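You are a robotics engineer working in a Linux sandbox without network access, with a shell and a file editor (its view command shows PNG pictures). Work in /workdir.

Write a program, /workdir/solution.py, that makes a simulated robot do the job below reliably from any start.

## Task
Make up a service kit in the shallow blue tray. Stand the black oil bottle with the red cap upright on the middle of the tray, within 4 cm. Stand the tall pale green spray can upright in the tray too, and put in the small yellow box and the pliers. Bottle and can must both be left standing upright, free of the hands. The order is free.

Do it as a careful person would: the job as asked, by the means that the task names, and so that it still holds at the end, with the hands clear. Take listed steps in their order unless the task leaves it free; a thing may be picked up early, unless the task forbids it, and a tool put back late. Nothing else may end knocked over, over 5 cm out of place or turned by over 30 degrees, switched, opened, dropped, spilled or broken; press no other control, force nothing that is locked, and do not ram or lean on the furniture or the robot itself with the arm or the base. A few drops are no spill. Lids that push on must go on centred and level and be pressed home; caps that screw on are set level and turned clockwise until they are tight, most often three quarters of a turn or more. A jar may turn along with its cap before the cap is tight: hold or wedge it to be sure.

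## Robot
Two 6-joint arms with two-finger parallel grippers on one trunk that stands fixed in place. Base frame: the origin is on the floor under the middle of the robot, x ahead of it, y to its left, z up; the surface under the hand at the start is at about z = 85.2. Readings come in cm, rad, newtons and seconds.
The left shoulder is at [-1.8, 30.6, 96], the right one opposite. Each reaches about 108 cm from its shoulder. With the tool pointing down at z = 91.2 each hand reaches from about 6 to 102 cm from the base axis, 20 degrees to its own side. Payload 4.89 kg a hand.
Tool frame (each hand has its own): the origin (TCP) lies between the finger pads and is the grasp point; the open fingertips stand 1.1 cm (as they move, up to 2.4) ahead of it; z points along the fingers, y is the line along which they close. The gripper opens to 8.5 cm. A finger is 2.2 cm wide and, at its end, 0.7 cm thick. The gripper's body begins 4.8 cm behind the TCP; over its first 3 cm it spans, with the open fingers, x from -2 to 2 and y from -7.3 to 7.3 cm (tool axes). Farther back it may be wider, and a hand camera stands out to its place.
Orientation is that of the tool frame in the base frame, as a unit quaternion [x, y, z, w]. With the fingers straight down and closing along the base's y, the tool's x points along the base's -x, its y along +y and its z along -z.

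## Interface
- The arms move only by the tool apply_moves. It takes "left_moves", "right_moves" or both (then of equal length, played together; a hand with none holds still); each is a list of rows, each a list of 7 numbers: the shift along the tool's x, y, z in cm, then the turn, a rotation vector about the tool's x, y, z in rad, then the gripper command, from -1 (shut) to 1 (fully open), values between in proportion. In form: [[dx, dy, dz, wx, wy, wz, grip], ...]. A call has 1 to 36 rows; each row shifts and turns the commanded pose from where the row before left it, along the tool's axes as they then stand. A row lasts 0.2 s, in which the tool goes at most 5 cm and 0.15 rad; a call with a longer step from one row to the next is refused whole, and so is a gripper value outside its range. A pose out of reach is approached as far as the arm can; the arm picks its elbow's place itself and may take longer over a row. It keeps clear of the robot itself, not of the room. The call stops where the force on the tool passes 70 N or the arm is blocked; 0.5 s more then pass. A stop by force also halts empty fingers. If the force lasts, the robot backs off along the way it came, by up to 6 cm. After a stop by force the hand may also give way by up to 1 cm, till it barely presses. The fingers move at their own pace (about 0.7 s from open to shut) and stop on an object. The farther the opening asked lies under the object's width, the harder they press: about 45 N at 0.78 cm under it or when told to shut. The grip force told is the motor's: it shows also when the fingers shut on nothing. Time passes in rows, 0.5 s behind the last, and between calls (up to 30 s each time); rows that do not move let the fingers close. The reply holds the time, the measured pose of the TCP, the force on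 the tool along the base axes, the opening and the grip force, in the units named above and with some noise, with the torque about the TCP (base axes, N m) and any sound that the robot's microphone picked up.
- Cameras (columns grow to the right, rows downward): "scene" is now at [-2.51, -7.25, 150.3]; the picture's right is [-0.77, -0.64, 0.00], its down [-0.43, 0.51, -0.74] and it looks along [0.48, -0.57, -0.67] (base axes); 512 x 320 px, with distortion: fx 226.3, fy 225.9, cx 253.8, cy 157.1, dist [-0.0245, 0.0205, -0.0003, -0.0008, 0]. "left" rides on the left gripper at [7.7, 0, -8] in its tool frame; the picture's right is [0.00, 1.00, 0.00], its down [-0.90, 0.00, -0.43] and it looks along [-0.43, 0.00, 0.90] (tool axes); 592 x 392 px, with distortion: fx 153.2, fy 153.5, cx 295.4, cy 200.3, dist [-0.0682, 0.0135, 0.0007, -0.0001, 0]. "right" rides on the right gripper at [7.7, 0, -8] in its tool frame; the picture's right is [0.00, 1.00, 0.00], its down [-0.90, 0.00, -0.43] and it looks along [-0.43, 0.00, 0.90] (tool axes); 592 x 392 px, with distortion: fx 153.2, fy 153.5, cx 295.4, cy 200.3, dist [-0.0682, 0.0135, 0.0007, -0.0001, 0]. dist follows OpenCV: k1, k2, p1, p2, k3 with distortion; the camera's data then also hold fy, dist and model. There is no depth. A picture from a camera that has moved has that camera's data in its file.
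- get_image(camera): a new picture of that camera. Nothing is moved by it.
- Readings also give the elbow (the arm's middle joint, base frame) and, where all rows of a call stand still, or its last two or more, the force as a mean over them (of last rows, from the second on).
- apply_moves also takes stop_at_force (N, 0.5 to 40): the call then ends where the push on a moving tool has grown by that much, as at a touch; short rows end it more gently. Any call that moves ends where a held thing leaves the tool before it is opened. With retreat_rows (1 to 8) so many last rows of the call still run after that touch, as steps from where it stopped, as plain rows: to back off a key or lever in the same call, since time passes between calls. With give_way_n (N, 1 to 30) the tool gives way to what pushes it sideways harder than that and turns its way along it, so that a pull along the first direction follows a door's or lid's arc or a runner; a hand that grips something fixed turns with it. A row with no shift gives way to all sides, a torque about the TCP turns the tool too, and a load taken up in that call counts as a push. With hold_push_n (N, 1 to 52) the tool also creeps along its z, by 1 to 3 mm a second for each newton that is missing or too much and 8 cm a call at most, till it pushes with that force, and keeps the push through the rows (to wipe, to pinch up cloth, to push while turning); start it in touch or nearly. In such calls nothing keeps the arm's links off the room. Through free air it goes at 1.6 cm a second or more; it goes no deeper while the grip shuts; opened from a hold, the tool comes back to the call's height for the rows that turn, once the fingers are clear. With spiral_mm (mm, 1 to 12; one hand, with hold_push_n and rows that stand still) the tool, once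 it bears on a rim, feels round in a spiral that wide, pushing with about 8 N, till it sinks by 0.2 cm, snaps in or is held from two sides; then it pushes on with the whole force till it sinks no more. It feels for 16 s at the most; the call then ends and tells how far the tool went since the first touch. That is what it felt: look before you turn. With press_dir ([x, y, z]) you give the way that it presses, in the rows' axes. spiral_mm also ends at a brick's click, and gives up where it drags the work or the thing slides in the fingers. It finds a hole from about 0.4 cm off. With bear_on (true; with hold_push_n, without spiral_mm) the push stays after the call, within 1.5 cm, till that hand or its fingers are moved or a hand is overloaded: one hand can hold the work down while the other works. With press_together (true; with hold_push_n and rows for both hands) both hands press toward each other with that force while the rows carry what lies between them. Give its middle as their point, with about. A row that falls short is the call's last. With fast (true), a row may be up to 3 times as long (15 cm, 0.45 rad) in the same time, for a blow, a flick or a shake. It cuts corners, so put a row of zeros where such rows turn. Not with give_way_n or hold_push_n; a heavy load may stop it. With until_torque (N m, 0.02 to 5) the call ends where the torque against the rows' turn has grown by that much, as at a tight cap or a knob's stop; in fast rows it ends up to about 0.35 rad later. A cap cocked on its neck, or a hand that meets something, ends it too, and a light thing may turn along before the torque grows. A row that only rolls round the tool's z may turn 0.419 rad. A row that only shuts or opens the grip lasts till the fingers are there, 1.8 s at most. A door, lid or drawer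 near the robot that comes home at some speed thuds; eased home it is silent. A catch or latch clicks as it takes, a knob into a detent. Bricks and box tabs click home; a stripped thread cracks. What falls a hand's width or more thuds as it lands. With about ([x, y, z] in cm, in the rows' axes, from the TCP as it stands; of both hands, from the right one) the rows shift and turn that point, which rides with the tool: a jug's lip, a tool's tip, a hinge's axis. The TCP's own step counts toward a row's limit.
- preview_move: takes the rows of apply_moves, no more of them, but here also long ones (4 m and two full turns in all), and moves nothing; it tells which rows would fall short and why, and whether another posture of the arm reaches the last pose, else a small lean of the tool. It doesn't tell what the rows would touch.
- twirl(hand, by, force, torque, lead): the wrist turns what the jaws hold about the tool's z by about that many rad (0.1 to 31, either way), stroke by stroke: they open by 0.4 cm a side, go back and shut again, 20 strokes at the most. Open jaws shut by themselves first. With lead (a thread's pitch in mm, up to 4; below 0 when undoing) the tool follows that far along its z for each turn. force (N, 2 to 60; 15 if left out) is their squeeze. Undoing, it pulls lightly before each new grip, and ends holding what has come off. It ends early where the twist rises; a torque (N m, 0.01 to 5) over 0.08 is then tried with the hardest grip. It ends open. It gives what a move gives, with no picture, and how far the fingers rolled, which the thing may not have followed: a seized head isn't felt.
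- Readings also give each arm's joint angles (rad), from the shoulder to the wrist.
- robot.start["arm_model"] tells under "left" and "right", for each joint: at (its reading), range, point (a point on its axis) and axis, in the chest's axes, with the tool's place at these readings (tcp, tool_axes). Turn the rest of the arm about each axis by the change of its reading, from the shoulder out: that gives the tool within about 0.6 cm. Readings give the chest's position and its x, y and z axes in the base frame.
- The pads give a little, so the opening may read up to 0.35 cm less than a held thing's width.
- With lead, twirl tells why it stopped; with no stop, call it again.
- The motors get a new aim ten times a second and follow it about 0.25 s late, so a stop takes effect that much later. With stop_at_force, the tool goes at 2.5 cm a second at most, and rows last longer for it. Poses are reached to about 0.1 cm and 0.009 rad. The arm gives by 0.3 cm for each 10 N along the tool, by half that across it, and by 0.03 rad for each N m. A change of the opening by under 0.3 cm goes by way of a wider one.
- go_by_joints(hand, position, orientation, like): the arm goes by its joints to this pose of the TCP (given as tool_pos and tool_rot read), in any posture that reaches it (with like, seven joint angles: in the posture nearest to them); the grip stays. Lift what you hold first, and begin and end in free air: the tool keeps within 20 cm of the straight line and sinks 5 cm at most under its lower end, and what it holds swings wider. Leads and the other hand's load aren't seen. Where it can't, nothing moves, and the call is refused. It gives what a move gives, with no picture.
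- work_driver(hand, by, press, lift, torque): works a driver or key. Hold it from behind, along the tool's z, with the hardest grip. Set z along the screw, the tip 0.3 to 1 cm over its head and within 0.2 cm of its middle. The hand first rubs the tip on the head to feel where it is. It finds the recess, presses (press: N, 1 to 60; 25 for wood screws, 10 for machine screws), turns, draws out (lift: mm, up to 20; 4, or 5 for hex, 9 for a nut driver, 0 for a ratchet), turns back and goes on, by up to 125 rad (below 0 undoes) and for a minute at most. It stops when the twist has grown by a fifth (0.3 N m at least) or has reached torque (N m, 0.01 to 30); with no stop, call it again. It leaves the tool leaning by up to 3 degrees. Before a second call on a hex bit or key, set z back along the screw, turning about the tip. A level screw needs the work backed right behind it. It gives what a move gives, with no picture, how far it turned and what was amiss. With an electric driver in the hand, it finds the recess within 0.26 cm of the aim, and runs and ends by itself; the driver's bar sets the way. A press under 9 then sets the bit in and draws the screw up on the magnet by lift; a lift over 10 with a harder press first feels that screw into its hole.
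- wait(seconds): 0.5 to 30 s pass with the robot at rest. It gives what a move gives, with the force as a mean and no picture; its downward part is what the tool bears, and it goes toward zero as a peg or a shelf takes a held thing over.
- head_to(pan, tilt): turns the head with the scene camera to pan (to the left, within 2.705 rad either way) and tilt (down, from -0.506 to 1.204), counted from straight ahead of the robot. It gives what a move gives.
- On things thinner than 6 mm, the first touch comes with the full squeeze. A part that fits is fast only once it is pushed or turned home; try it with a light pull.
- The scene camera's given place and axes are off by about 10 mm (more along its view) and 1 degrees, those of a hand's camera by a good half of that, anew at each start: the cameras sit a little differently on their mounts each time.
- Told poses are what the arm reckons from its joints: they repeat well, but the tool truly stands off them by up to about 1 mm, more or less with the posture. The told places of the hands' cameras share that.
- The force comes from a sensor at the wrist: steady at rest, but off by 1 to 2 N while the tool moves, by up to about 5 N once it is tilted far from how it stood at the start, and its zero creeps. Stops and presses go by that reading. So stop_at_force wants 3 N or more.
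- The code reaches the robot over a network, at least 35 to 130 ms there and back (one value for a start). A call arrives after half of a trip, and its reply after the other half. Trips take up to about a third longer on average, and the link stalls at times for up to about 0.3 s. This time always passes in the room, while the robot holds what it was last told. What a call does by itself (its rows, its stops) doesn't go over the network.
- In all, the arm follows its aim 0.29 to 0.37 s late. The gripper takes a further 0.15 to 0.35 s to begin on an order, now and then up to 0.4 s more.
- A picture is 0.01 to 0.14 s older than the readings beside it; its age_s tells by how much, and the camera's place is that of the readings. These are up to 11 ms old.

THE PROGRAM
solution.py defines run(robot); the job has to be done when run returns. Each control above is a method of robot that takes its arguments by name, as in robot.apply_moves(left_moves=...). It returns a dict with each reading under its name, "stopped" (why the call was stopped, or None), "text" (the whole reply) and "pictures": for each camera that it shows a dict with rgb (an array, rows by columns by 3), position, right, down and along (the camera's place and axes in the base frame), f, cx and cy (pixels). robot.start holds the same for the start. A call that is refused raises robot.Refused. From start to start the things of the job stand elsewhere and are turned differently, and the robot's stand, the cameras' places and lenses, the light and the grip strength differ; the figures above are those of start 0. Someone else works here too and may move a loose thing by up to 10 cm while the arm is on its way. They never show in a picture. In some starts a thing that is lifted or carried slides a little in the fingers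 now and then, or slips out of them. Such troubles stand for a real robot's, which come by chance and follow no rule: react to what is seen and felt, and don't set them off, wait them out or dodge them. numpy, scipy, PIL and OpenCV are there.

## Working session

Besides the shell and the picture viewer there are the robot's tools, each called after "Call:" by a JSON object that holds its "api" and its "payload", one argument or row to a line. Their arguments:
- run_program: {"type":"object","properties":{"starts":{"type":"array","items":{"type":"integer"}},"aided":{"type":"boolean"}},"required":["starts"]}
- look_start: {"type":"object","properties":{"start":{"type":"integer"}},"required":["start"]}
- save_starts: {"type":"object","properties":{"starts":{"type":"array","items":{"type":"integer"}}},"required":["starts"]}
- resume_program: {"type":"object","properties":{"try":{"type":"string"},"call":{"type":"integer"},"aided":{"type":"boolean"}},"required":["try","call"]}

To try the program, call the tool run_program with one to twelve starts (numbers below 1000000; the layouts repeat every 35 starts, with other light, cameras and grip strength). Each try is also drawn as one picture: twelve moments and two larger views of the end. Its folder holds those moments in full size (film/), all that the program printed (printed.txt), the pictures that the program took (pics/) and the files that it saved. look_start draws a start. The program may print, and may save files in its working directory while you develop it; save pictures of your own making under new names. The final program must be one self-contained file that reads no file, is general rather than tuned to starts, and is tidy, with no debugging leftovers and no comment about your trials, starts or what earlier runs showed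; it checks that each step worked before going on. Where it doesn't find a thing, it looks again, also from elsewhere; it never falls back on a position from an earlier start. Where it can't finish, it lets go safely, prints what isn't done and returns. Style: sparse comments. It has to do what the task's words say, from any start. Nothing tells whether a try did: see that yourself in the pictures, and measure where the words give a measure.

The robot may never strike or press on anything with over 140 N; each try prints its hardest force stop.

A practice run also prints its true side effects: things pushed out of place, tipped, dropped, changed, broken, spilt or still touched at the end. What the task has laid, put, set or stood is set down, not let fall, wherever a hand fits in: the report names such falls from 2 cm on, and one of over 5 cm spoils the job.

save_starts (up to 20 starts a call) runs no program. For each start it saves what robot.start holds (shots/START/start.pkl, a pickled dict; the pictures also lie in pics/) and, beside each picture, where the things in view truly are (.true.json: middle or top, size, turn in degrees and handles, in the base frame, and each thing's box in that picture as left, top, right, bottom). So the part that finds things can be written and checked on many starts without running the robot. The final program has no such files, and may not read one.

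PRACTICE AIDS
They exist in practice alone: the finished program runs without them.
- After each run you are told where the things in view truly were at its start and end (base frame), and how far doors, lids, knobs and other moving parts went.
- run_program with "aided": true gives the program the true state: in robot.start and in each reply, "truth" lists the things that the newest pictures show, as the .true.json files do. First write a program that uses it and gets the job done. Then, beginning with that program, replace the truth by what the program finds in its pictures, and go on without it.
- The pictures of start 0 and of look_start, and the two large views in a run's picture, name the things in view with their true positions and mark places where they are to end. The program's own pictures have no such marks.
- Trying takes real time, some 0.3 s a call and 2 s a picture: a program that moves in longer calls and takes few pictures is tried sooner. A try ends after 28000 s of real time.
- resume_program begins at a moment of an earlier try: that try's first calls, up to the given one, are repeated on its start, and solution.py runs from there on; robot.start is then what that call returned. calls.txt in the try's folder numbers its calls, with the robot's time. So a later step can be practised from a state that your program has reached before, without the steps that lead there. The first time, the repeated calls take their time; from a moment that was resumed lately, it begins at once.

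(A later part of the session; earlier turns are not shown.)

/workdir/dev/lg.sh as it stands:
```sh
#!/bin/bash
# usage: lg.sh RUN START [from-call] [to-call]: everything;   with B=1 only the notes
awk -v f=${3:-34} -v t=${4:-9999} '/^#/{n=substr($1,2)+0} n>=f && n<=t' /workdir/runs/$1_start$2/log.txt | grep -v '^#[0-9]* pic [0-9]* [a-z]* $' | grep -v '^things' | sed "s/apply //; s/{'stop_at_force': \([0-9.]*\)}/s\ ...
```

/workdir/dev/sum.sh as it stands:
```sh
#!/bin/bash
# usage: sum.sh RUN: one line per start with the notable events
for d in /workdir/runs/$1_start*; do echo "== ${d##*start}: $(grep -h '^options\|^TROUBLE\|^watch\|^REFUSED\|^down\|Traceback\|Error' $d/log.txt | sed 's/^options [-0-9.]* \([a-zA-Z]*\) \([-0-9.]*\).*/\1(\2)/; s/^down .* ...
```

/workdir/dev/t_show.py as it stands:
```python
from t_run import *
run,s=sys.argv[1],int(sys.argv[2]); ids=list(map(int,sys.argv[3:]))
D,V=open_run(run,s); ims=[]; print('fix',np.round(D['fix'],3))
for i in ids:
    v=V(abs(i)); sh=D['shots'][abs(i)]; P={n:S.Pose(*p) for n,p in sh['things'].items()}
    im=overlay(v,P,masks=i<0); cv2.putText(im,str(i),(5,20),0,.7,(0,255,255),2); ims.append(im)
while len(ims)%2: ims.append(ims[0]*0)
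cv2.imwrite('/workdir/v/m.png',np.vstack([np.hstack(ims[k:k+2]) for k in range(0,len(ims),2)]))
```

Call:
{"api": "run_program", "payload": {
  "starts": [6,21,24,30,33,34,2,13],
  "aided": true
}}

```text
start 6: the program ran to its end; ended at 275 s after 161 calls; force stops 0; side effects: none; picture: runs/021_start6/film.png
truly, at the start (base frame, cm): motor oil bottle middle [47.4, -29.3, 96.3], turned -155.0 degrees; blue tray top [30.0, -57.3, 85.6], turned 98.0 degrees; parts cleaner can middle [67.7, -74.3, 95.7], turned 1.0 degrees; yellow spark plug box middle [41.5, -20.2, 89.4], turned 128.0 degrees; blue parts tray middle [30.0, -57.3, 87.1], turned 98.0 degrees; blue pliers middle [67.7, -62.8, 85.7], turned -117.0 degrees; lid middle [47.4, -29.3, 106.7], turned -155.0 degrees; sliding vice jaw middle [63.0, -19.3, 96.0], slid to 0.8 (shut 0.0, open 8.0); oily rag middle [59.1, -46.2, 89.5], turned 130.0 degrees; vice handle middle [61.6, -10.0, 86.3], turned to 576.0 degrees (shut 0.0, open 5760.0); torn carton flap middle [89.7, -25.0, 90.9], turned 90.0 degrees
truly, at the end (base frame, cm): motor oil bottle middle [29.6, -57.2, 96.7], turned -6.0 degrees; blue tray top [30.0, -57.3, 85.6], turned 98.0 degrees; parts cleaner can middle [36.7, -68.4, 96.1], turned -15.0 degrees; yellow spark plug box middle [34.5, -41.2, 89.8], turned 158.0 degrees; blue parts tray middle [30.0, -57.3, 87.1], turned 98.0 degrees; blue pliers middle [30.4, -44.0, 86.1], turned -134.0 degrees; lid middle [29.6, -57.2, 107.1], turned -6.0 degrees
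truly, parts that move: sliding vice jaw slides from 0 (shut) to 80 (open) mm: 8 at the start, 8 to 8 on the way, 8 at the end; vice handle turns from 0 (shut) to 5760 (open) degrees: 576 at the start, 576 to 576 on the way, 576 at the end; spray button slides from 0 (shut) to 3 (open) mm: -0 at the start, -0 to -0 on the way, -0 at the end; pliers handle turns from 0 (shut) to 32 (open) degrees: -0 at the start, -0 to -0 on the way, -0 at the end
The kit is complete.

start 21: the program ran to its end; ended at 303 s after 207 calls; force stops 0; side effects: none; picture: runs/021_start21/film.png
truly, at the start (base frame, cm): motor oil bottle middle [47.7, -25.7, 96.3], turned 6.0 degrees; blue tray top [34.0, -53.3, 85.6], turned 92.0 degrees; parts cleaner can middle [74.4, -52.8, 95.7], turned -151.0 degrees; yellow spark plug box middle [22.2, -28.4, 89.4], turned 162.0 degrees; blue parts tray middle [34.0, -53.3, 87.1], turned 92.0 degrees; blue pliers middle [70.7, -71.3, 85.7], turned -25.0 degrees; lid middle [47.7, -25.7, 106.7], turned 6.0 degrees; sliding vice jaw middle [63.0, -24.3, 96.0], slid to 0.8 (shut 0.0, open 8.0); vice handle middle [61.6, -15.0, 86.3], turned to 576.0 degrees (shut 0.0, open 5760.0); oily rag middle [59.1, -51.2, 89.5], turned 130.0 degrees; spray button middle [74.4, -52.8, 107.6], slid to -0.0 (shut 0.0, open 0.3)
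truly, at the end (base frame, cm): motor oil bottle middle [33.9, -53.2, 96.7], turned 22.0 degrees; blue tray top [34.0, -53.3, 85.6], turned 92.0 degrees; parts cleaner can middle [31.3, -67.1, 96.1], turned 178.0 degrees; yellow spark plug box middle [39.5, -66.6, 89.8], turned 152.0 degrees; blue parts tray middle [34.0, -53.3, 87.1], turned 92.0 degrees; blue pliers middle [33.3, -40.3, 86.1], turned -125.0 degrees; lid middle [33.9, -53.2, 107.1], turned 22.0 degrees; oily rag middle [59.1, -51.2, 89.5], turned 130.0 degrees; sliding vice jaw middle [63.0, -24.3, 96.0], slid to 0.8 (shut 0.0, open 8.0); spray button middle [31.3, -67.1, 108.0], slid to -0.0 (shut 0.0, open 0.3)
truly, parts that move: sliding vice jaw slides from 0 (shut) to 80 (open) mm: 8 at the start, 8 to 8 on the way, 8 at the end; vice handle turns from 0 (shut) to 5760 (open) degrees: 576 at the start, 576 to 576 on the way, 576 at the end; spray button slides from 0 (shut) to 3 (open) mm: -0 at the start, -0 to -0 on the way, -0 at the end; pliers handle turns from 0 (shut) to 32 (open) degrees: -0 at the start, -0 to 19 on the way, -0 at the end; kick-start lever turns from 0 (shut) to 95 (open) degrees: -0 at the start, -0 to -0 on the way, -0 at the end
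The kit is complete.

start 24: the program ran to its end; ended at 173 s after 90 calls; force stops 0; side effects: none; picture: runs/021_start24/film.png
truly, at the start (base frame, cm): motor oil bottle middle [66.0, 25.0, 96.3], turned 180.0 degrees; blue tray top [84.6, 7.5, 85.6], turned -178.0 degrees; parts cleaner can middle [100.6, 36.9, 95.7], turned -153.0 degrees; yellow spark plug box middle [58.8, 4.0, 89.4], turned -103.0 degrees; blue parts tray middle [84.6, 7.5, 87.1], turned -178.0 degrees; blue pliers middle [90.0, 48.0, 85.7], turned -90.0 degrees; lid middle [66.0, 25.0, 106.7], turned 180.0 degrees; sliding vice jaw middle [59.3, 38.0, 96.0], slid to 0.8 (shut 0.0, open 8.0); vice handle middle [50.0, 36.6, 86.3], turned to 576.0 degrees (shut 0.0, open 5760.0); torn carton flap middle [65.0, 64.7, 90.9], turned 180.0 degrees
truly, at the end (base frame, cm): motor oil bottle middle [66.0, 25.0, 96.3], turned 180.0 degrees; blue tray top [84.6, 7.5, 85.6], turned -178.0 degrees; parts cleaner can middle [100.6, 36.9, 95.7], turned -153.0 degrees; yellow spark plug box middle [58.8, 4.0, 89.4], turned -103.0 degrees; blue parts tray middle [84.6, 7.5, 87.1], turned -178.0 degrees; blue pliers middle [71.8, 6.1, 86.1], turned -48.0 degrees; lid middle [66.0, 25.0, 106.7], turned 180.0 degrees; pliers handle middle [74.2, 6.1, 86.1], turned to 0.0 degrees (shut 0.0, open 32.0); sliding vice jaw middle [59.3, 38.0, 96.0], slid to 0.8 (shut 0.0, open 8.0); oily rag middle [86.2, 34.1, 89.5], turned -140.0 degrees
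truly, parts that move: sliding vice jaw slides from 0 (shut) to 80 (open) mm: 8 at the start, 8 to 8 on the way, 8 at the end; vice handle turns from 0 (shut) to 5760 (open) degrees: 576 at the start, 576 to 576 on the way, 576 at the end; spray button slides from 0 (shut) to 3 (open) mm: -0 at the start, -0 to -0 on the way, -0 at the end; pliers handle turns from 0 (shut) to 32 (open) degrees: -0 at the start, -0 to -0 on the way, 0 at the end
Stopped: the rows must be a list of 1 to 36 entries.
Not set down in the tray as asked: pliers, box, can, bottle.

start 30: the program ran to its end; ended at 309 s after 156 calls; force stops 0; side effects: plug box is still touched; picture: runs/021_start30/film.png
truly, at the start (base frame, cm): motor oil bottle middle [50.0, -31.0, 96.3], turned 90.0 degrees; blue tray top [31.5, -68.4, 85.6], turned -83.0 degrees; parts cleaner can middle [57.7, -73.5, 95.7], turned 21.0 degrees; yellow spark plug box middle [24.0, -23.8, 89.4], turned -2.0 degrees; blue parts tray middle [31.5, -68.4, 87.1], turned -83.0 degrees; blue pliers middle [71.0, -69.7, 85.7], turned 179.0 degrees; spray button middle [57.7, -73.5, 107.6], slid to -0.0 (shut 0.0, open 0.3); lid middle [50.0, -31.0, 106.7], turned 90.0 degrees; oily rag middle [59.1, -51.2, 89.5], turned 130.0 degrees; sliding vice jaw middle [63.0, -24.3, 96.0], slid to 0.8 (shut 0.0, open 8.0); vice handle middle [61.6, -15.0, 86.3], turned to 576.0 degrees (shut 0.0, open 5760.0); pliers handle middle [69.4, -71.4, 85.7], turned to -0.0 degrees (shut 0.0, open 32.0)
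truly, at the end (base frame, cm): motor oil bottle middle [50.0, -31.0, 96.3], turned 90.0 degrees; blue tray top [31.5, -68.4, 85.6], turned -83.0 degrees; parts cleaner can middle [57.7, -73.5, 95.7], turned 21.0 degrees; yellow spark plug box middle [11.1, -26.7, 81.0], turned -164.0 degrees; blue parts tray middle [31.5, -68.4, 87.1], turned -83.0 degrees; blue pliers middle [32.5, -53.6, 86.1], turned -120.0 degrees; lid middle [50.0, -31.0, 106.7], turned 90.0 degrees; sliding vice jaw middle [63.0, -24.3, 96.0], slid to 0.8 (shut 0.0, open 8.0); vice handle middle [61.6, -15.0, 86.3], turned to 576.0 degrees (shut 0.0, open 5760.0)
truly, parts that move: spray button slides from 0 (shut) to 3 (open) mm: -0 at the start, -0 to -0 on the way, -0 at the end; sliding vice jaw slides from 0 (shut) to 80 (open) mm: 8 at the start, 8 to 8 on the way, 8 at the end; vice handle turns from 0 (shut) to 5760 (open) degrees: 576 at the start, 576 to 576 on the way, 576 at the end; pliers handle turns from 0 (shut) to 32 (open) degrees: -0 at the start, -0 to -0 on the way, -0 at the end
Stopped: no way to go on.
Not set down in the tray as asked: box, can, bottle.

start 33: the program ran to its end; ended at 261 s after 163 calls; force stops 0; side effects: none; picture: runs/021_start33/film.png
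truly, at the start (base frame, cm): motor oil bottle middle [50.0, -31.0, 96.3], turned 90.0 degrees; blue tray top [33.5, -68.0, 85.6], turned -81.0 degrees; parts cleaner can middle [70.3, -77.5, 95.7], turned 46.0 degrees; yellow spark plug box middle [22.8, -28.7, 89.4], turned 145.0 degrees; blue parts tray middle [33.5, -68.0, 87.1], turned -81.0 degrees; blue pliers middle [73.0, -55.0, 85.7], turned -180.0 degrees; lid middle [50.0, -31.0, 106.7], turned 90.0 degrees; sliding vice jaw middle [63.0, -24.3, 96.0], slid to 0.8 (shut 0.0, open 8.0); vice handle middle [61.6, -15.0, 86.3], turned to 576.0 degrees (shut 0.0, open 5760.0); oily rag middle [59.1, -51.2, 89.5], turned 130.0 degrees
truly, at the end (base frame, cm): motor oil bottle middle [33.6, -68.2, 96.7], turned 25.0 degrees; blue tray top [33.5, -68.0, 85.6], turned -81.0 degrees; parts cleaner can middle [40.2, -78.9, 96.1], turned 26.0 degrees; yellow spark plug box middle [33.2, -81.6, 89.8], turned -171.0 degrees; blue parts tray middle [33.5, -68.0, 87.1], turned -81.0 degrees; blue pliers middle [31.2, -56.7, 86.1], turned -133.0 degrees; spray button middle [40.2, -78.9, 108.0], slid to -0.0 (shut 0.0, open 0.3); lid middle [33.6, -68.2, 107.1], turned 25.0 degrees; oily rag middle [59.1, -51.2, 89.5], turned 130.0 degrees
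truly, parts that move: sliding vice jaw slides from 0 (shut) to 80 (open) mm: 8 at the start, 8 to 8 on the way, 8 at the end; vice handle turns from 0 (shut) to 5760 (open) degrees: 576 at the start, 576 to 576 on the way, 576 at the end; spray button slides from 0 (shut) to 3 (open) mm: -0 at the start, -0 to -0 on the way, -0 at the end; pliers handle turns from 0 (shut) to 32 (open) degrees: -0 at the start, -0 to -0 on the way, -0 at the end
The kit is complete.

start 34: the program ran to its end; ended at 263 s after 155 calls; force stops 0; side effects: none; picture: runs/021_start34/film.png
truly, at the start (base frame, cm): motor oil bottle middle [44.1, -28.2, 96.3], turned -53.0 degrees; blue tray top [29.4, -58.1, 85.6], turned 87.0 degrees; parts cleaner can middle [57.4, -75.5, 95.7], turned 158.0 degrees; yellow spark plug box middle [34.3, -26.2, 89.4], turned 112.0 degrees; blue parts tray middle [29.4, -58.1, 87.1], turned 87.0 degrees; blue pliers middle [70.4, -76.7, 85.7], turned -46.0 degrees; lid middle [44.1, -28.2, 106.7], turned -53.0 degrees; oily rag middle [59.1, -51.2, 89.5], turned 130.0 degrees; sliding vice jaw middle [63.0, -24.3, 96.0], slid to 0.8 (shut 0.0, open 8.0); vice handle middle [61.6, -15.0, 86.3], turned to 576.0 degrees (shut 0.0, open 5760.0)
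truly, at the end (base frame, cm): motor oil bottle middle [29.3, -58.0, 96.7], turned -107.0 degrees; blue tray top [29.4, -58.1, 85.6], turned 87.0 degrees; parts cleaner can middle [33.8, -70.3, 96.1], turned 154.0 degrees; yellow spark plug box middle [37.0, -43.3, 89.8], turned 88.0 degrees; blue parts tray middle [29.4, -58.1, 87.1], turned 87.0 degrees; blue pliers middle [29.7, -45.0, 86.1], turned -129.0 degrees; lid middle [29.3, -58.0, 107.1], turned -107.0 degrees; oily rag middle [59.1, -51.2, 89.5], turned 130.0 degrees; sliding vice jaw middle [63.0, -24.3, 96.0], slid to 0.8 (shut 0.0, open 8.0); spray button middle [33.8, -70.3, 108.0], slid to -0.0 (shut 0.0, open 0.3)
truly, parts that move: sliding vice jaw slides from 0 (shut) to 80 (open) mm: 8 at the start, 8 to 8 on the way, 8 at the end; vice handle turns from 0 (shut) to 5760 (open) degrees: 576 at the start, 576 to 576 on the way, 576 at the end; spray button slides from 0 (shut) to 3 (open) mm: -0 at the start, -0 to -0 on the way, -0 at the end; pliers handle turns from 0 (shut) to 32 (open) degrees: -0 at the start, -0 to -0 on the way, -0 at the end
The kit is complete.

start 2: the program ran to its end; ended at 380 s after 241 calls; force stops 0; side effects: cleaner can tipped; picture: runs/021_start2/film.png
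truly, at the start (base frame, cm): motor oil bottle middle [50.0, -26.0, 96.3], turned 90.0 degrees; blue tray top [31.0, -56.5, 85.6], turned 90.0 degrees; parts cleaner can middle [69.9, -71.1, 95.7], turned -165.0 degrees; yellow spark plug box middle [40.8, -24.9, 89.4], turned 72.0 degrees; blue parts tray middle [31.0, -56.5, 87.1], turned 90.0 degrees; blue pliers middle [73.3, -57.2, 85.7], turned 0.0 degrees; lid middle [50.0, -26.0, 106.7], turned 90.0 degrees; oily rag middle [59.1, -46.2, 89.5], turned 130.0 degrees; sliding vice jaw middle [63.0, -19.3, 96.0], slid to 0.8 (shut 0.0, open 8.0); vice handle middle [61.6, -10.0, 86.3], turned to 576.0 degrees (shut 0.0, open 5760.0); pliers handle middle [74.9, -55.4, 85.7], turned to -0.0 degrees (shut 0.0, open 32.0)
truly, at the end (base frame, cm): motor oil bottle middle [30.8, -56.7, 96.7], turned 90.0 degrees; blue tray top [31.0, -56.5, 85.6], turned 90.0 degrees; parts cleaner can middle [69.6, -83.4, 88.4], turned -163.0 degrees; yellow spark plug box middle [38.0, -68.7, 89.8], turned -30.0 degrees; blue parts tray middle [31.0, -56.5, 87.1], turned 90.0 degrees; blue pliers middle [30.6, -43.7, 86.1], turned -126.0 degrees; spray button middle [73.1, -94.8, 88.3], slid to -0.0 (shut 0.0, open 0.3)
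truly, parts that move: sliding vice jaw slides from 0 (shut) to 80 (open) mm: 8 at the start, 8 to 8 on the way, 8 at the end; vice handle turns from 0 (shut) to 5760 (open) degrees: 576 at the start, 576 to 576 on the way, 576 at the end; pliers handle turns from 0 (shut) to 32 (open) degrees: -0 at the start, -0 to -0 on the way, -0 at the end; spray button slides from 0 (shut) to 3 (open) mm: -0 at the start, -0 to -0 on the way, -0 at the end
Stopped: no way to go on.
Not set down in the tray as asked: can.

start 13: the program ran to its end; ended at 380 s after 256 calls; force stops 0; side effects: none; picture: runs/021_start13/film.png
truly, at the start (base frame, cm): motor oil bottle middle [42.1, -26.7, 96.3], turned 176.0 degrees; blue tray top [34.0, -53.3, 85.6], turned 92.0 degrees; parts cleaner can middle [73.7, -67.3, 95.7], turned -173.0 degrees; yellow spark plug box middle [31.1, -29.5, 89.4], turned 149.0 degrees; blue parts tray middle [34.0, -53.3, 87.1], turned 92.0 degrees; blue pliers middle [73.0, -55.0, 85.7], turned -180.0 degrees; lid middle [42.1, -26.7, 106.7], turned 176.0 degrees; oily rag middle [59.1, -51.2, 89.5], turned 130.0 degrees; spray button middle [73.7, -67.3, 107.6], slid to -0.0 (shut 0.0, open 0.3); sliding vice jaw middle [63.0, -24.3, 96.0], slid to 0.8 (shut 0.0, open 8.0); pliers handle middle [71.4, -56.7, 85.7], turned to -0.0 degrees (shut 0.0, open 32.0); vice handle middle [61.6, -15.0, 86.3], turned to 576.0 degrees (shut 0.0, open 5760.0)
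truly, at the end (base frame, cm): motor oil bottle middle [34.4, -53.2, 96.7], turned 34.0 degrees; blue tray top [34.0, -53.3, 85.6], turned 92.0 degrees; parts cleaner can middle [39.6, -65.0, 96.1], turned 171.0 degrees; yellow spark plug box middle [28.5, -39.9, 89.8], turned -163.0 degrees; blue parts tray middle [34.0, -53.3, 87.1], turned 92.0 degrees; blue pliers middle [34.5, -43.4, 86.1], turned 71.0 degrees; lid middle [34.4, -53.2, 107.1], turned 34.0 degrees
truly, parts that move: spray button slides from 0 (shut) to 3 (open) mm: -0 at the start, -0 to -0 on the way, -0 at the end; sliding vice jaw slides from 0 (shut) to 80 (open) mm: 8 at the start, 8 to 8 on the way, 8 at the end; pliers handle turns from 0 (shut) to 32 (open) degrees: -0 at the start, -0 to -0 on the way, -0 at the end; vice handle turns from 0 (shut) to 5760 (open) degrees: 576 at the start, 576 to 576 on the way, 576 at the end
The kit is complete.
```

```bash
cd /workdir; dev/sum.sh 021
```

```text
== 13: pliers(0.98) d-0.01 box(0.56) d0.71 can(1.8) d0.13 bottle(1.8) [the bottle isn't where it was] bottle(0.91) [the bottle slipped out] bottle(1.25) d1.03 d1.04 d1.05 w:bottle:0.0>0.91 bottle(1.25) d0.28 None() 
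== 2: pliers(1.19) d0.03 box(1.05) d0.25 can(0.97) [the can has moved] can(0.97) REFUSED row 35, 36 (row 35: the arm would meet the robot's body; short by 1.4 cm and 0.0 r REFUSED row 34, 35, 36 (row 34: the arm would meet the robot's body; short by 1.1 cm and 0 REFUSED row 34, 35, 36 (row 34: the arm would meet the robot's body; short by 1.0 cm and 0 REFUSED row 34, 35, 36 (row 34: the arm would meet the robot's body; short by 1.0 cm and 0 REFUSED row 34, 35, 36 (row 34: the arm would meet the robot's body; short by 1.0 cm and 0 REFUSED row 34, 35, 36 (row 34: the arm would meet the robot's body; short by 1.0 cm and 0 REFUSED row 34, 35, 36 (row 34: the arm would meet the robot's body; short by 1.0 cm and 0 REFUSED row 34, 35, 36 (row 34: the arm would meet the robot's body; short by 1.0 cm and 0 REFUSED row 34, 35, 36 (row 34: the arm would meet the robot's body; short by 1.0 cm and 0 d0.06 can(0.97) w:can:0.35>0.84 [something has moved] bottle(1.02) d-0.01 can(0.12) [the can slipped out] None() None() None() None() 
== 21: box(1.75) d-0.17 pliers(1.32) [the pliers slipped out] pliers(1.45) [the pliers has moved] pliers(0.63) d0.08 can(0.88) d-0.31 bottle(1.25) d0.3 
== 24: pliers(0.91) d11.05 d10.41 
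== 30: pliers(0.4) [the pliers slipped out] pliers(0.4) d-0.0 box(1.18) [the box slipped out] None() box(1.0) w:box:0.21>0.82 [something has moved] box(-1.2) w:box:0.31>0.77 [something has moved] None() None() None() 
== 33: box(1.8) d-0.0 pliers(0.95) d0.02 can(1.8) d-0.02 bottle(1.25) d0.18 
== 34: can(1.02) d-0.0 pliers(1.37) d0.02 bottle(0.91) d-0.0 box(0.41) d-0.0 
== 6: bottle(1.07) d0.05 pliers(0.76) d0.06 box(0.56) d0.43 can(0.98) d0.05 
```

```bash
cd /workdir; echo == 24; dev/lg.sh 021 24 66 | grep -v SLID | cut -c1-140 | tail -22; echo == 30; dev/lg.sh 021 30 95 135 | grep -v '^refit\|^slide' | cut -c1-170 | tail -32
```

```text
== 24
#66 t=132.3 l 35 s4 p [73.86,6.66,99.41] o 1.85 F [-0.7,0.8,-2.0] q1 0.39 TOUCH8 
down [0.05,-0.05,11.05]
#67 t=133.9 l 4  p [73.81,6.69,100.91] o 1.85 F [-0.4,0.2,-2.4] q1 0.39  
carry 1.1 [73.81,6.71,88.36] 13.0
#70 t=135.4 l 1  p [73.81,6.67,101.35] o 1.85 F [-0.5,-0.2,-2.7] q1 0.39  
#72 t=137.4 l 5  p [72.44,0.91,101.33] o 1.85 F [-0.2,0.5,-2.1] q1 0.46  
#75 t=143.2 l 31 s8 p [73.79,6.33,98.77] o 1.85 F [-0.3,0.4,-1.1] q1 0.39 TOUCH24 
down [-0.02,-0.38,10.41]
#76 t=144.9 l 4  p [73.73,6.24,100.16] o 1.85 F [-0.4,0.3,-2.5] q1 0.4  
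#79 t=146.3 l 1  p [73.73,6.25,101.38] o 1.85 F [-0.2,0.2,-2.9] q1 0.4  
#81 t=148.3 l 5  p [72.47,0.93,101.3] o 1.85 F [-0.2,0.6,-2.2] q1 0.46  
#84 t=155.8 l 31 s8 p [74.33,9.07,96.96] o 1.85 F [0.1,1.3,1.1] q1 0.36  
#85 t=160.0 l 16 s4 p [74.35,9.03,92.88] o 1.85 F [-0.2,0.8,-0.3] q1 0.36  
#86 t=161.8 l 22 s4 p [74.28,9.01,92.24] o 0.0 F [-1.0,0.1,0.2] q1 0.36 stopped in row 6 (left hand): the held thing left the tool; the comm
#87 t=163.8 l 3  p [74.28,9.02,92.26] o 3.8 F [-0.44,0.4,0.08] q1 0.36  
#88 t=166.1 l 7  p [73.78,7.16,99.02] o 3.8 F [-0.1,0.4,-0.4] q1 0.38  
#89 t=172.8 l 17 s10 p [73.81,7.21,113.2] o 3.8 F [-0.3,0.5,-0.5] q1 0.38  
== 30
#96 t=210.7 r 6  p [25.88,-23.39,105.68] o 6.44 F [-0.8,0.1,1.6] q1 0.21  
#98 t=212.7 r 6  p [25.76,-23.36,98.13] o 6.44 F [-1.0,-0.8,1.4] q1 0.21  
#100 t=213.8 r 1  p [25.63,-23.6,98.15] o 6.44 F [-0.6,-0.1,1.3] q1 0.18  
#101 t=216.0 r 6 s6 p [24.67,-23.7,94.81] o 6.44 F [-0.5,-0.3,1.7] q1 0.18  
#103 t=218.5 r 6 s6 p [23.86,-23.67,91.41] o 6.44 F [0.1,-0.6,1.0] q1 0.19  
#105 t=220.8 r 3  p [23.84,-23.68,91.43] o 2.99 F [-0.11,-0.29,1.6] q1 0.19  
grip box 2.99 38.7
#107 t=222.6 r 5  p [23.87,-23.67,92.35] o 2.99 F [-0.2,-0.2,-0.1] q1 0.2  
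#108 pic 41 right SLID box [-0.0,-0.0,-0.7]
carry 1.8 [28.0,-80.71,91.83] 5.5
#110 t=225.0 r 4  p [23.8,-23.64,97.35] o 2.99 F [-0.6,-0.7,0.4] q1 0.19  
#111 pic 42 right SLID box [0.0,-0.0,-0.7]
#112 t=227.4 r 8  p [28.65,-36.34,97.4] o 0.0 F [-1.0,0.1,1.3] q1 -0.29 stopped in row 8 (right hand): the held thing left the tool; the commanded pose is now the measure
#113 t=229.3 r 3  p [28.66,-36.32,97.38] o 5.28 F [-0.22,-0.37,1.11] q1 -0.29  
#114 t=231.4 r 7  p [30.51,-36.4,104.11] o 5.28 F [-0.6,-0.3,1.0] q1 -0.27  
TROUBLE the box slipped out
#116 t=234.7 r 11  p [36.31,-36.35,123.18] o 8.53 F [-0.5,0.0,0.2] q1 -0.26  
#117 pic 43 right box [11.1,-26.7,81.0] -13.0
#119 t=239.0 r 15  p [62.56,-35.36,129.48] o 8.53 F [-0.4,-0.5,0.7] q1 -0.13  
options 15.0 None None None
#122 t=243.0 r 11  p [36.53,-27.62,129.92] o 8.53 F [-0.1,0.3,-0.3] q1 0.2  
#125 t=247.8 r 19  p [62.92,-19.68,129.49] o 8.53 F [-0.5,-0.5,0.7] q1 0.18  
options 0.0 box 1.0 [0.02,-0.71,-0.71]
#128 t=260.6 r 16  p [12.78,-22.25,113.14] o 6.44 F [1.0,0.5,1.2] q1 1.04  
watch box 0.21 0.82 [14.73,-26.08,86.65]
TROUBLE something has moved
#131 t=264.7 r 12  p [8.55,-12.22,128.52] o 8.53 F [0.2,0.2,0.1] q1 1.13  
#134 t=268.2 r 12  p [44.86,-5.88,129.43] o 8.53 F [-1.0,-0.5,0.5] q1 0.49  
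options 1.4 box -1.2 [-0.69,-0.0,-0.72]
```

```bash
cd /workdir; dev/lg.sh 021 2 118 235 | grep -v '^refit\|^slide' | grep -v "^#.* s6 \|REFUSED row 34" | cut -c1-190 | awk 'NR<34 || /can|TROUBLE|options/' | head -60
```

```text
options 0.0 can 0.97 [0.29,-0.86,-0.42]
#120 t=211.3 r 14  p [67.95,-64.84,113.21] o 8.53 F [-1.2,-0.5,1.2] q1 -0.28  
#122 t=213.4 r 6  p [67.94,-64.92,103.65] o 8.53 F [-1.9,-0.2,1.9] q1 -0.29  
#124 t=214.5 r 1  p [67.85,-65.02,103.63] o 8.53 F [-1.7,-0.2,1.6] q1 -0.29  
#129 t=221.3 r 3  p [69.94,-71.13,100.76] o 6.45 F [-2.1,-0.47,1.32] q1 -0.38  
grip can 6.45 44.4
#131 t=223.2 r 5  p [69.98,-71.09,101.7] o 6.45 F [-1.8,-0.6,-3.2] q1 -0.38  
carry 0.48 [31.01,-70.06,101.16] 10.5
REFUSED row 35,36 (row 35: the arm would meet the robot's body; short by 1.4 cm and 0.0 rad; no clear posture reaches the last pose from here; it does with the tool turned by [-0.035,-0.105,
carry -0.21 [31.0,-68.56,101.16] 9.0
carry -0.41 [31.0,-68.56,101.16] 4.0
carry 2.84 [69.98,-71.09,100.7] 2.5
#152 t=241.2 r 1  p [70.02,-71.14,103.17] o 6.45 F [-1.6,-0.4,-3.9] q1 -0.38  
#156 t=245.1 r 27 s4 p [69.94,-71.07,100.76] o 6.45 F [-1.7,-0.5,-1.6] q1 -0.38 TOUCH14 
down [-0.04,0.02,0.06]
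#157 t=247.0 r 3  p [69.94,-71.07,100.76] o 8.53 F [-1.64,-0.71,0.83] q1 -0.38  
#158 t=249.1 r 7  p [67.84,-65.03,103.66] o 8.53 F [-1.4,-0.8,1.3] q1 -0.29  
#159 pic 63 right can [69.9,-71.0,95.7] -165.0; button [69.9,-71.0,107.6] 
options 0.0 can 0.97 [0.3,-0.86,-0.42]
#161 t=261.8 r 34  p [67.91,-65.02,103.63] o 8.53 F [-2.0,-0.7,1.4] q1 -0.29  
#164 t=271.7 r 28  p [73.18,-64.85,106.04] o 8.53 F [-1.5,0.5,1.4] q1 -0.26  
watch can 0.35 0.84 [69.88,-70.99,85.2]
TROUBLE something has moved
#167 t=276.0 r 15  p [76.48,-54.94,122.47] o 8.53 F [-1.0,-0.4,-0.2] q1 -0.3  
#170 t=278.3 r 7  p [66.98,-71.11,123.48] o 8.53 F [0.8,-0.1,-0.1] q1 -0.66  
options 0.08 bottle 1.02 [-0.26,-0.43,-0.87]
#173 t=288.0 r 15  p [52.01,-22.94,113.23] o 7.25 F [-0.4,-0.2,0.7] q1 0.29  
#174 t=288.9 r 1  p [51.94,-22.97,112.59] o 7.25 F [-0.9,-0.1,0.7] q1 0.28  
#176 t=290.0 r 1  p [51.79,-22.98,112.58] o 7.25 F [-1.0,0.0,1.2] q1 0.29  
#181 t=297.3 r 3  p [49.97,-25.81,106.84] o 3.92 F [-0.15,0.71,6.36] q1 0.25  
grip bottle 3.92 44.8
#183 t=299.2 r 5  p [49.97,-25.94,107.33] o 3.88 F [-0.9,-0.4,-5.8] q1 0.24  
carry 1.23 [30.95,-56.37,107.24] 5.5
options 0.08 can 0.12 [-0.5,-0.65,-0.57]
grip can 6.45 44.9
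TROUBLE the can slipped out
#220 pic 85 right can [69.6,-83.4,88.4] -163.0
options 5.0 None None None
```

```bash
cd /workdir; for f in runs/0{13,14,15,16,20,21}_start*/log.txt; do awk -v f=$(echo $f | cut -d/ -f2) '/^grip/{name=$2; force=$4; g=p; gt=t} /^#[0-9]* t=/{pp=p; pt=t; match($0,/p \[[^]]*\]/); p=substr($0,RSTART+2,RLENGTH-2); t=substr($2,3); match($0,/ o [0-9.]+/); o=substr($0,RSTART+3,RLENGTH-3)+0; if (name!="" && ($0 ~ /left the tool/ || (name=="can" && o<5.5) || (name=="bottle" && o<3) || (name=="box" && o<1.8)|| (name=="pliers" && o<1))) {gsub(/, /,",",p);gsub(/, /,",",pp);gsub(/, /,",",g); print f,name,force,"grip",g,"from",pp,"to",p,"o",o,"dt",t-gt; name=""}} /^down/{name=""}' $f; done; dev/lg.sh 021 24 50 75 | grep SLID | tail -4;  cd dev; python t_show.py 021 2 83 84 85 86
```

```text
013_start1 pliers  grip [70.09,-56.26,87.95] from [33.31,-42.17,90.81] to [33.39,-42.18,89.19] o 0 dt 14.3
013_start3 pliers  grip [69.76,-56.18,88.19] from [69.76,-56.18,88.19] to [69.76,-56.22,88.73] o 0 dt 1.8
014_start3 box  grip [34.12,-23.88,91.47] from [34.14,-23.87,92.4] to [34.08,-23.9,97.38] o 0 dt 4.8
014_start3 can  grip [74.18,-75.89,101.97] from [74.16,-75.91,102.88] to [74.14,-75.9,107.99] o 2.96 dt 4.8
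016_start5 pliers 22.9 grip [71.45,-60.45,87.89] from [71.44,-60.46,88.82] to [71.51,-60.4,102.88] o 0 dt 5.2
016_start7 pliers 19.4 grip [76.21,-57.04,87.92] from [76.19,-57.08,88.84] to [72.92,-56.83,99.42] o 0 dt 10.5
016_start7 can 19.9 grip [68.07,-69.56,102.0] from [68.04,-69.61,107.89] to [51.19,-65.78,108.0] o 2.97 dt 7.2
016_start7 pliers 19.8 grip [80.57,-68.26,88.27] from [62.83,-52.08,105.73] to [75.77,-64.01,105.69] o 0 dt 20
020_start15 can 34.1 grip [107.51,38.22,102.07] from [107.53,38.23,102.98] to [107.53,38.27,109.05] o 2.93 dt 5.1
020_start15 can 33.6 grip [107.57,38.24,101.96] from [107.55,38.26,102.93] to [107.56,38.26,108.03] o 2.88 dt 5.4
020_start15 can 33.4 grip [107.36,38.4,101.98] from [107.4,38.4,103.0] to [107.38,38.43,108.86] o 2.93 dt 5.1
021_start13 bottle 37.2 grip [41.98,-26.62,106.8] from [49.07,-36.43,112.69] to [50.53,-42.73,112.74] o 0 dt 10.6
021_start2 can 44.9 grip [69.95,-71.0,101.94] from [69.95,-71.02,112.88] to [57.58,-70.77,112.88] o 1.32 dt 6.8
021_start21 pliers 32.2 grip [71.24,-67.65,87.87] from [71.2,-67.65,88.82] to [71.11,-67.6,103.57] o 0 dt 4.6
021_start30 pliers 38.5 grip [72.27,-73.51,87.89] from [72.27,-73.51,87.89] to [72.29,-73.56,88.83] o 0 dt 1.7
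021_start30 box 38.7 grip [23.84,-23.68,91.43] from [23.8,-23.64,97.35] to [28.65,-36.34,97.4] o 0 dt 6.6
#68 pic 26 left SLID pliers [0.6,2.9,-4.3]
#71 pic 27 left SLID pliers [0.6,2.9,-4.2]
#73 pic 28 left SLID pliers [0.7,3.0,-4.2]
#74 pic 29 left SLID pliers [0.7,3.0,-4.2]
fix [ 2.600e-02 -6.500e-02 -1.135e+00 -1.000e-03  2.000e-03  4.000e-03]
```

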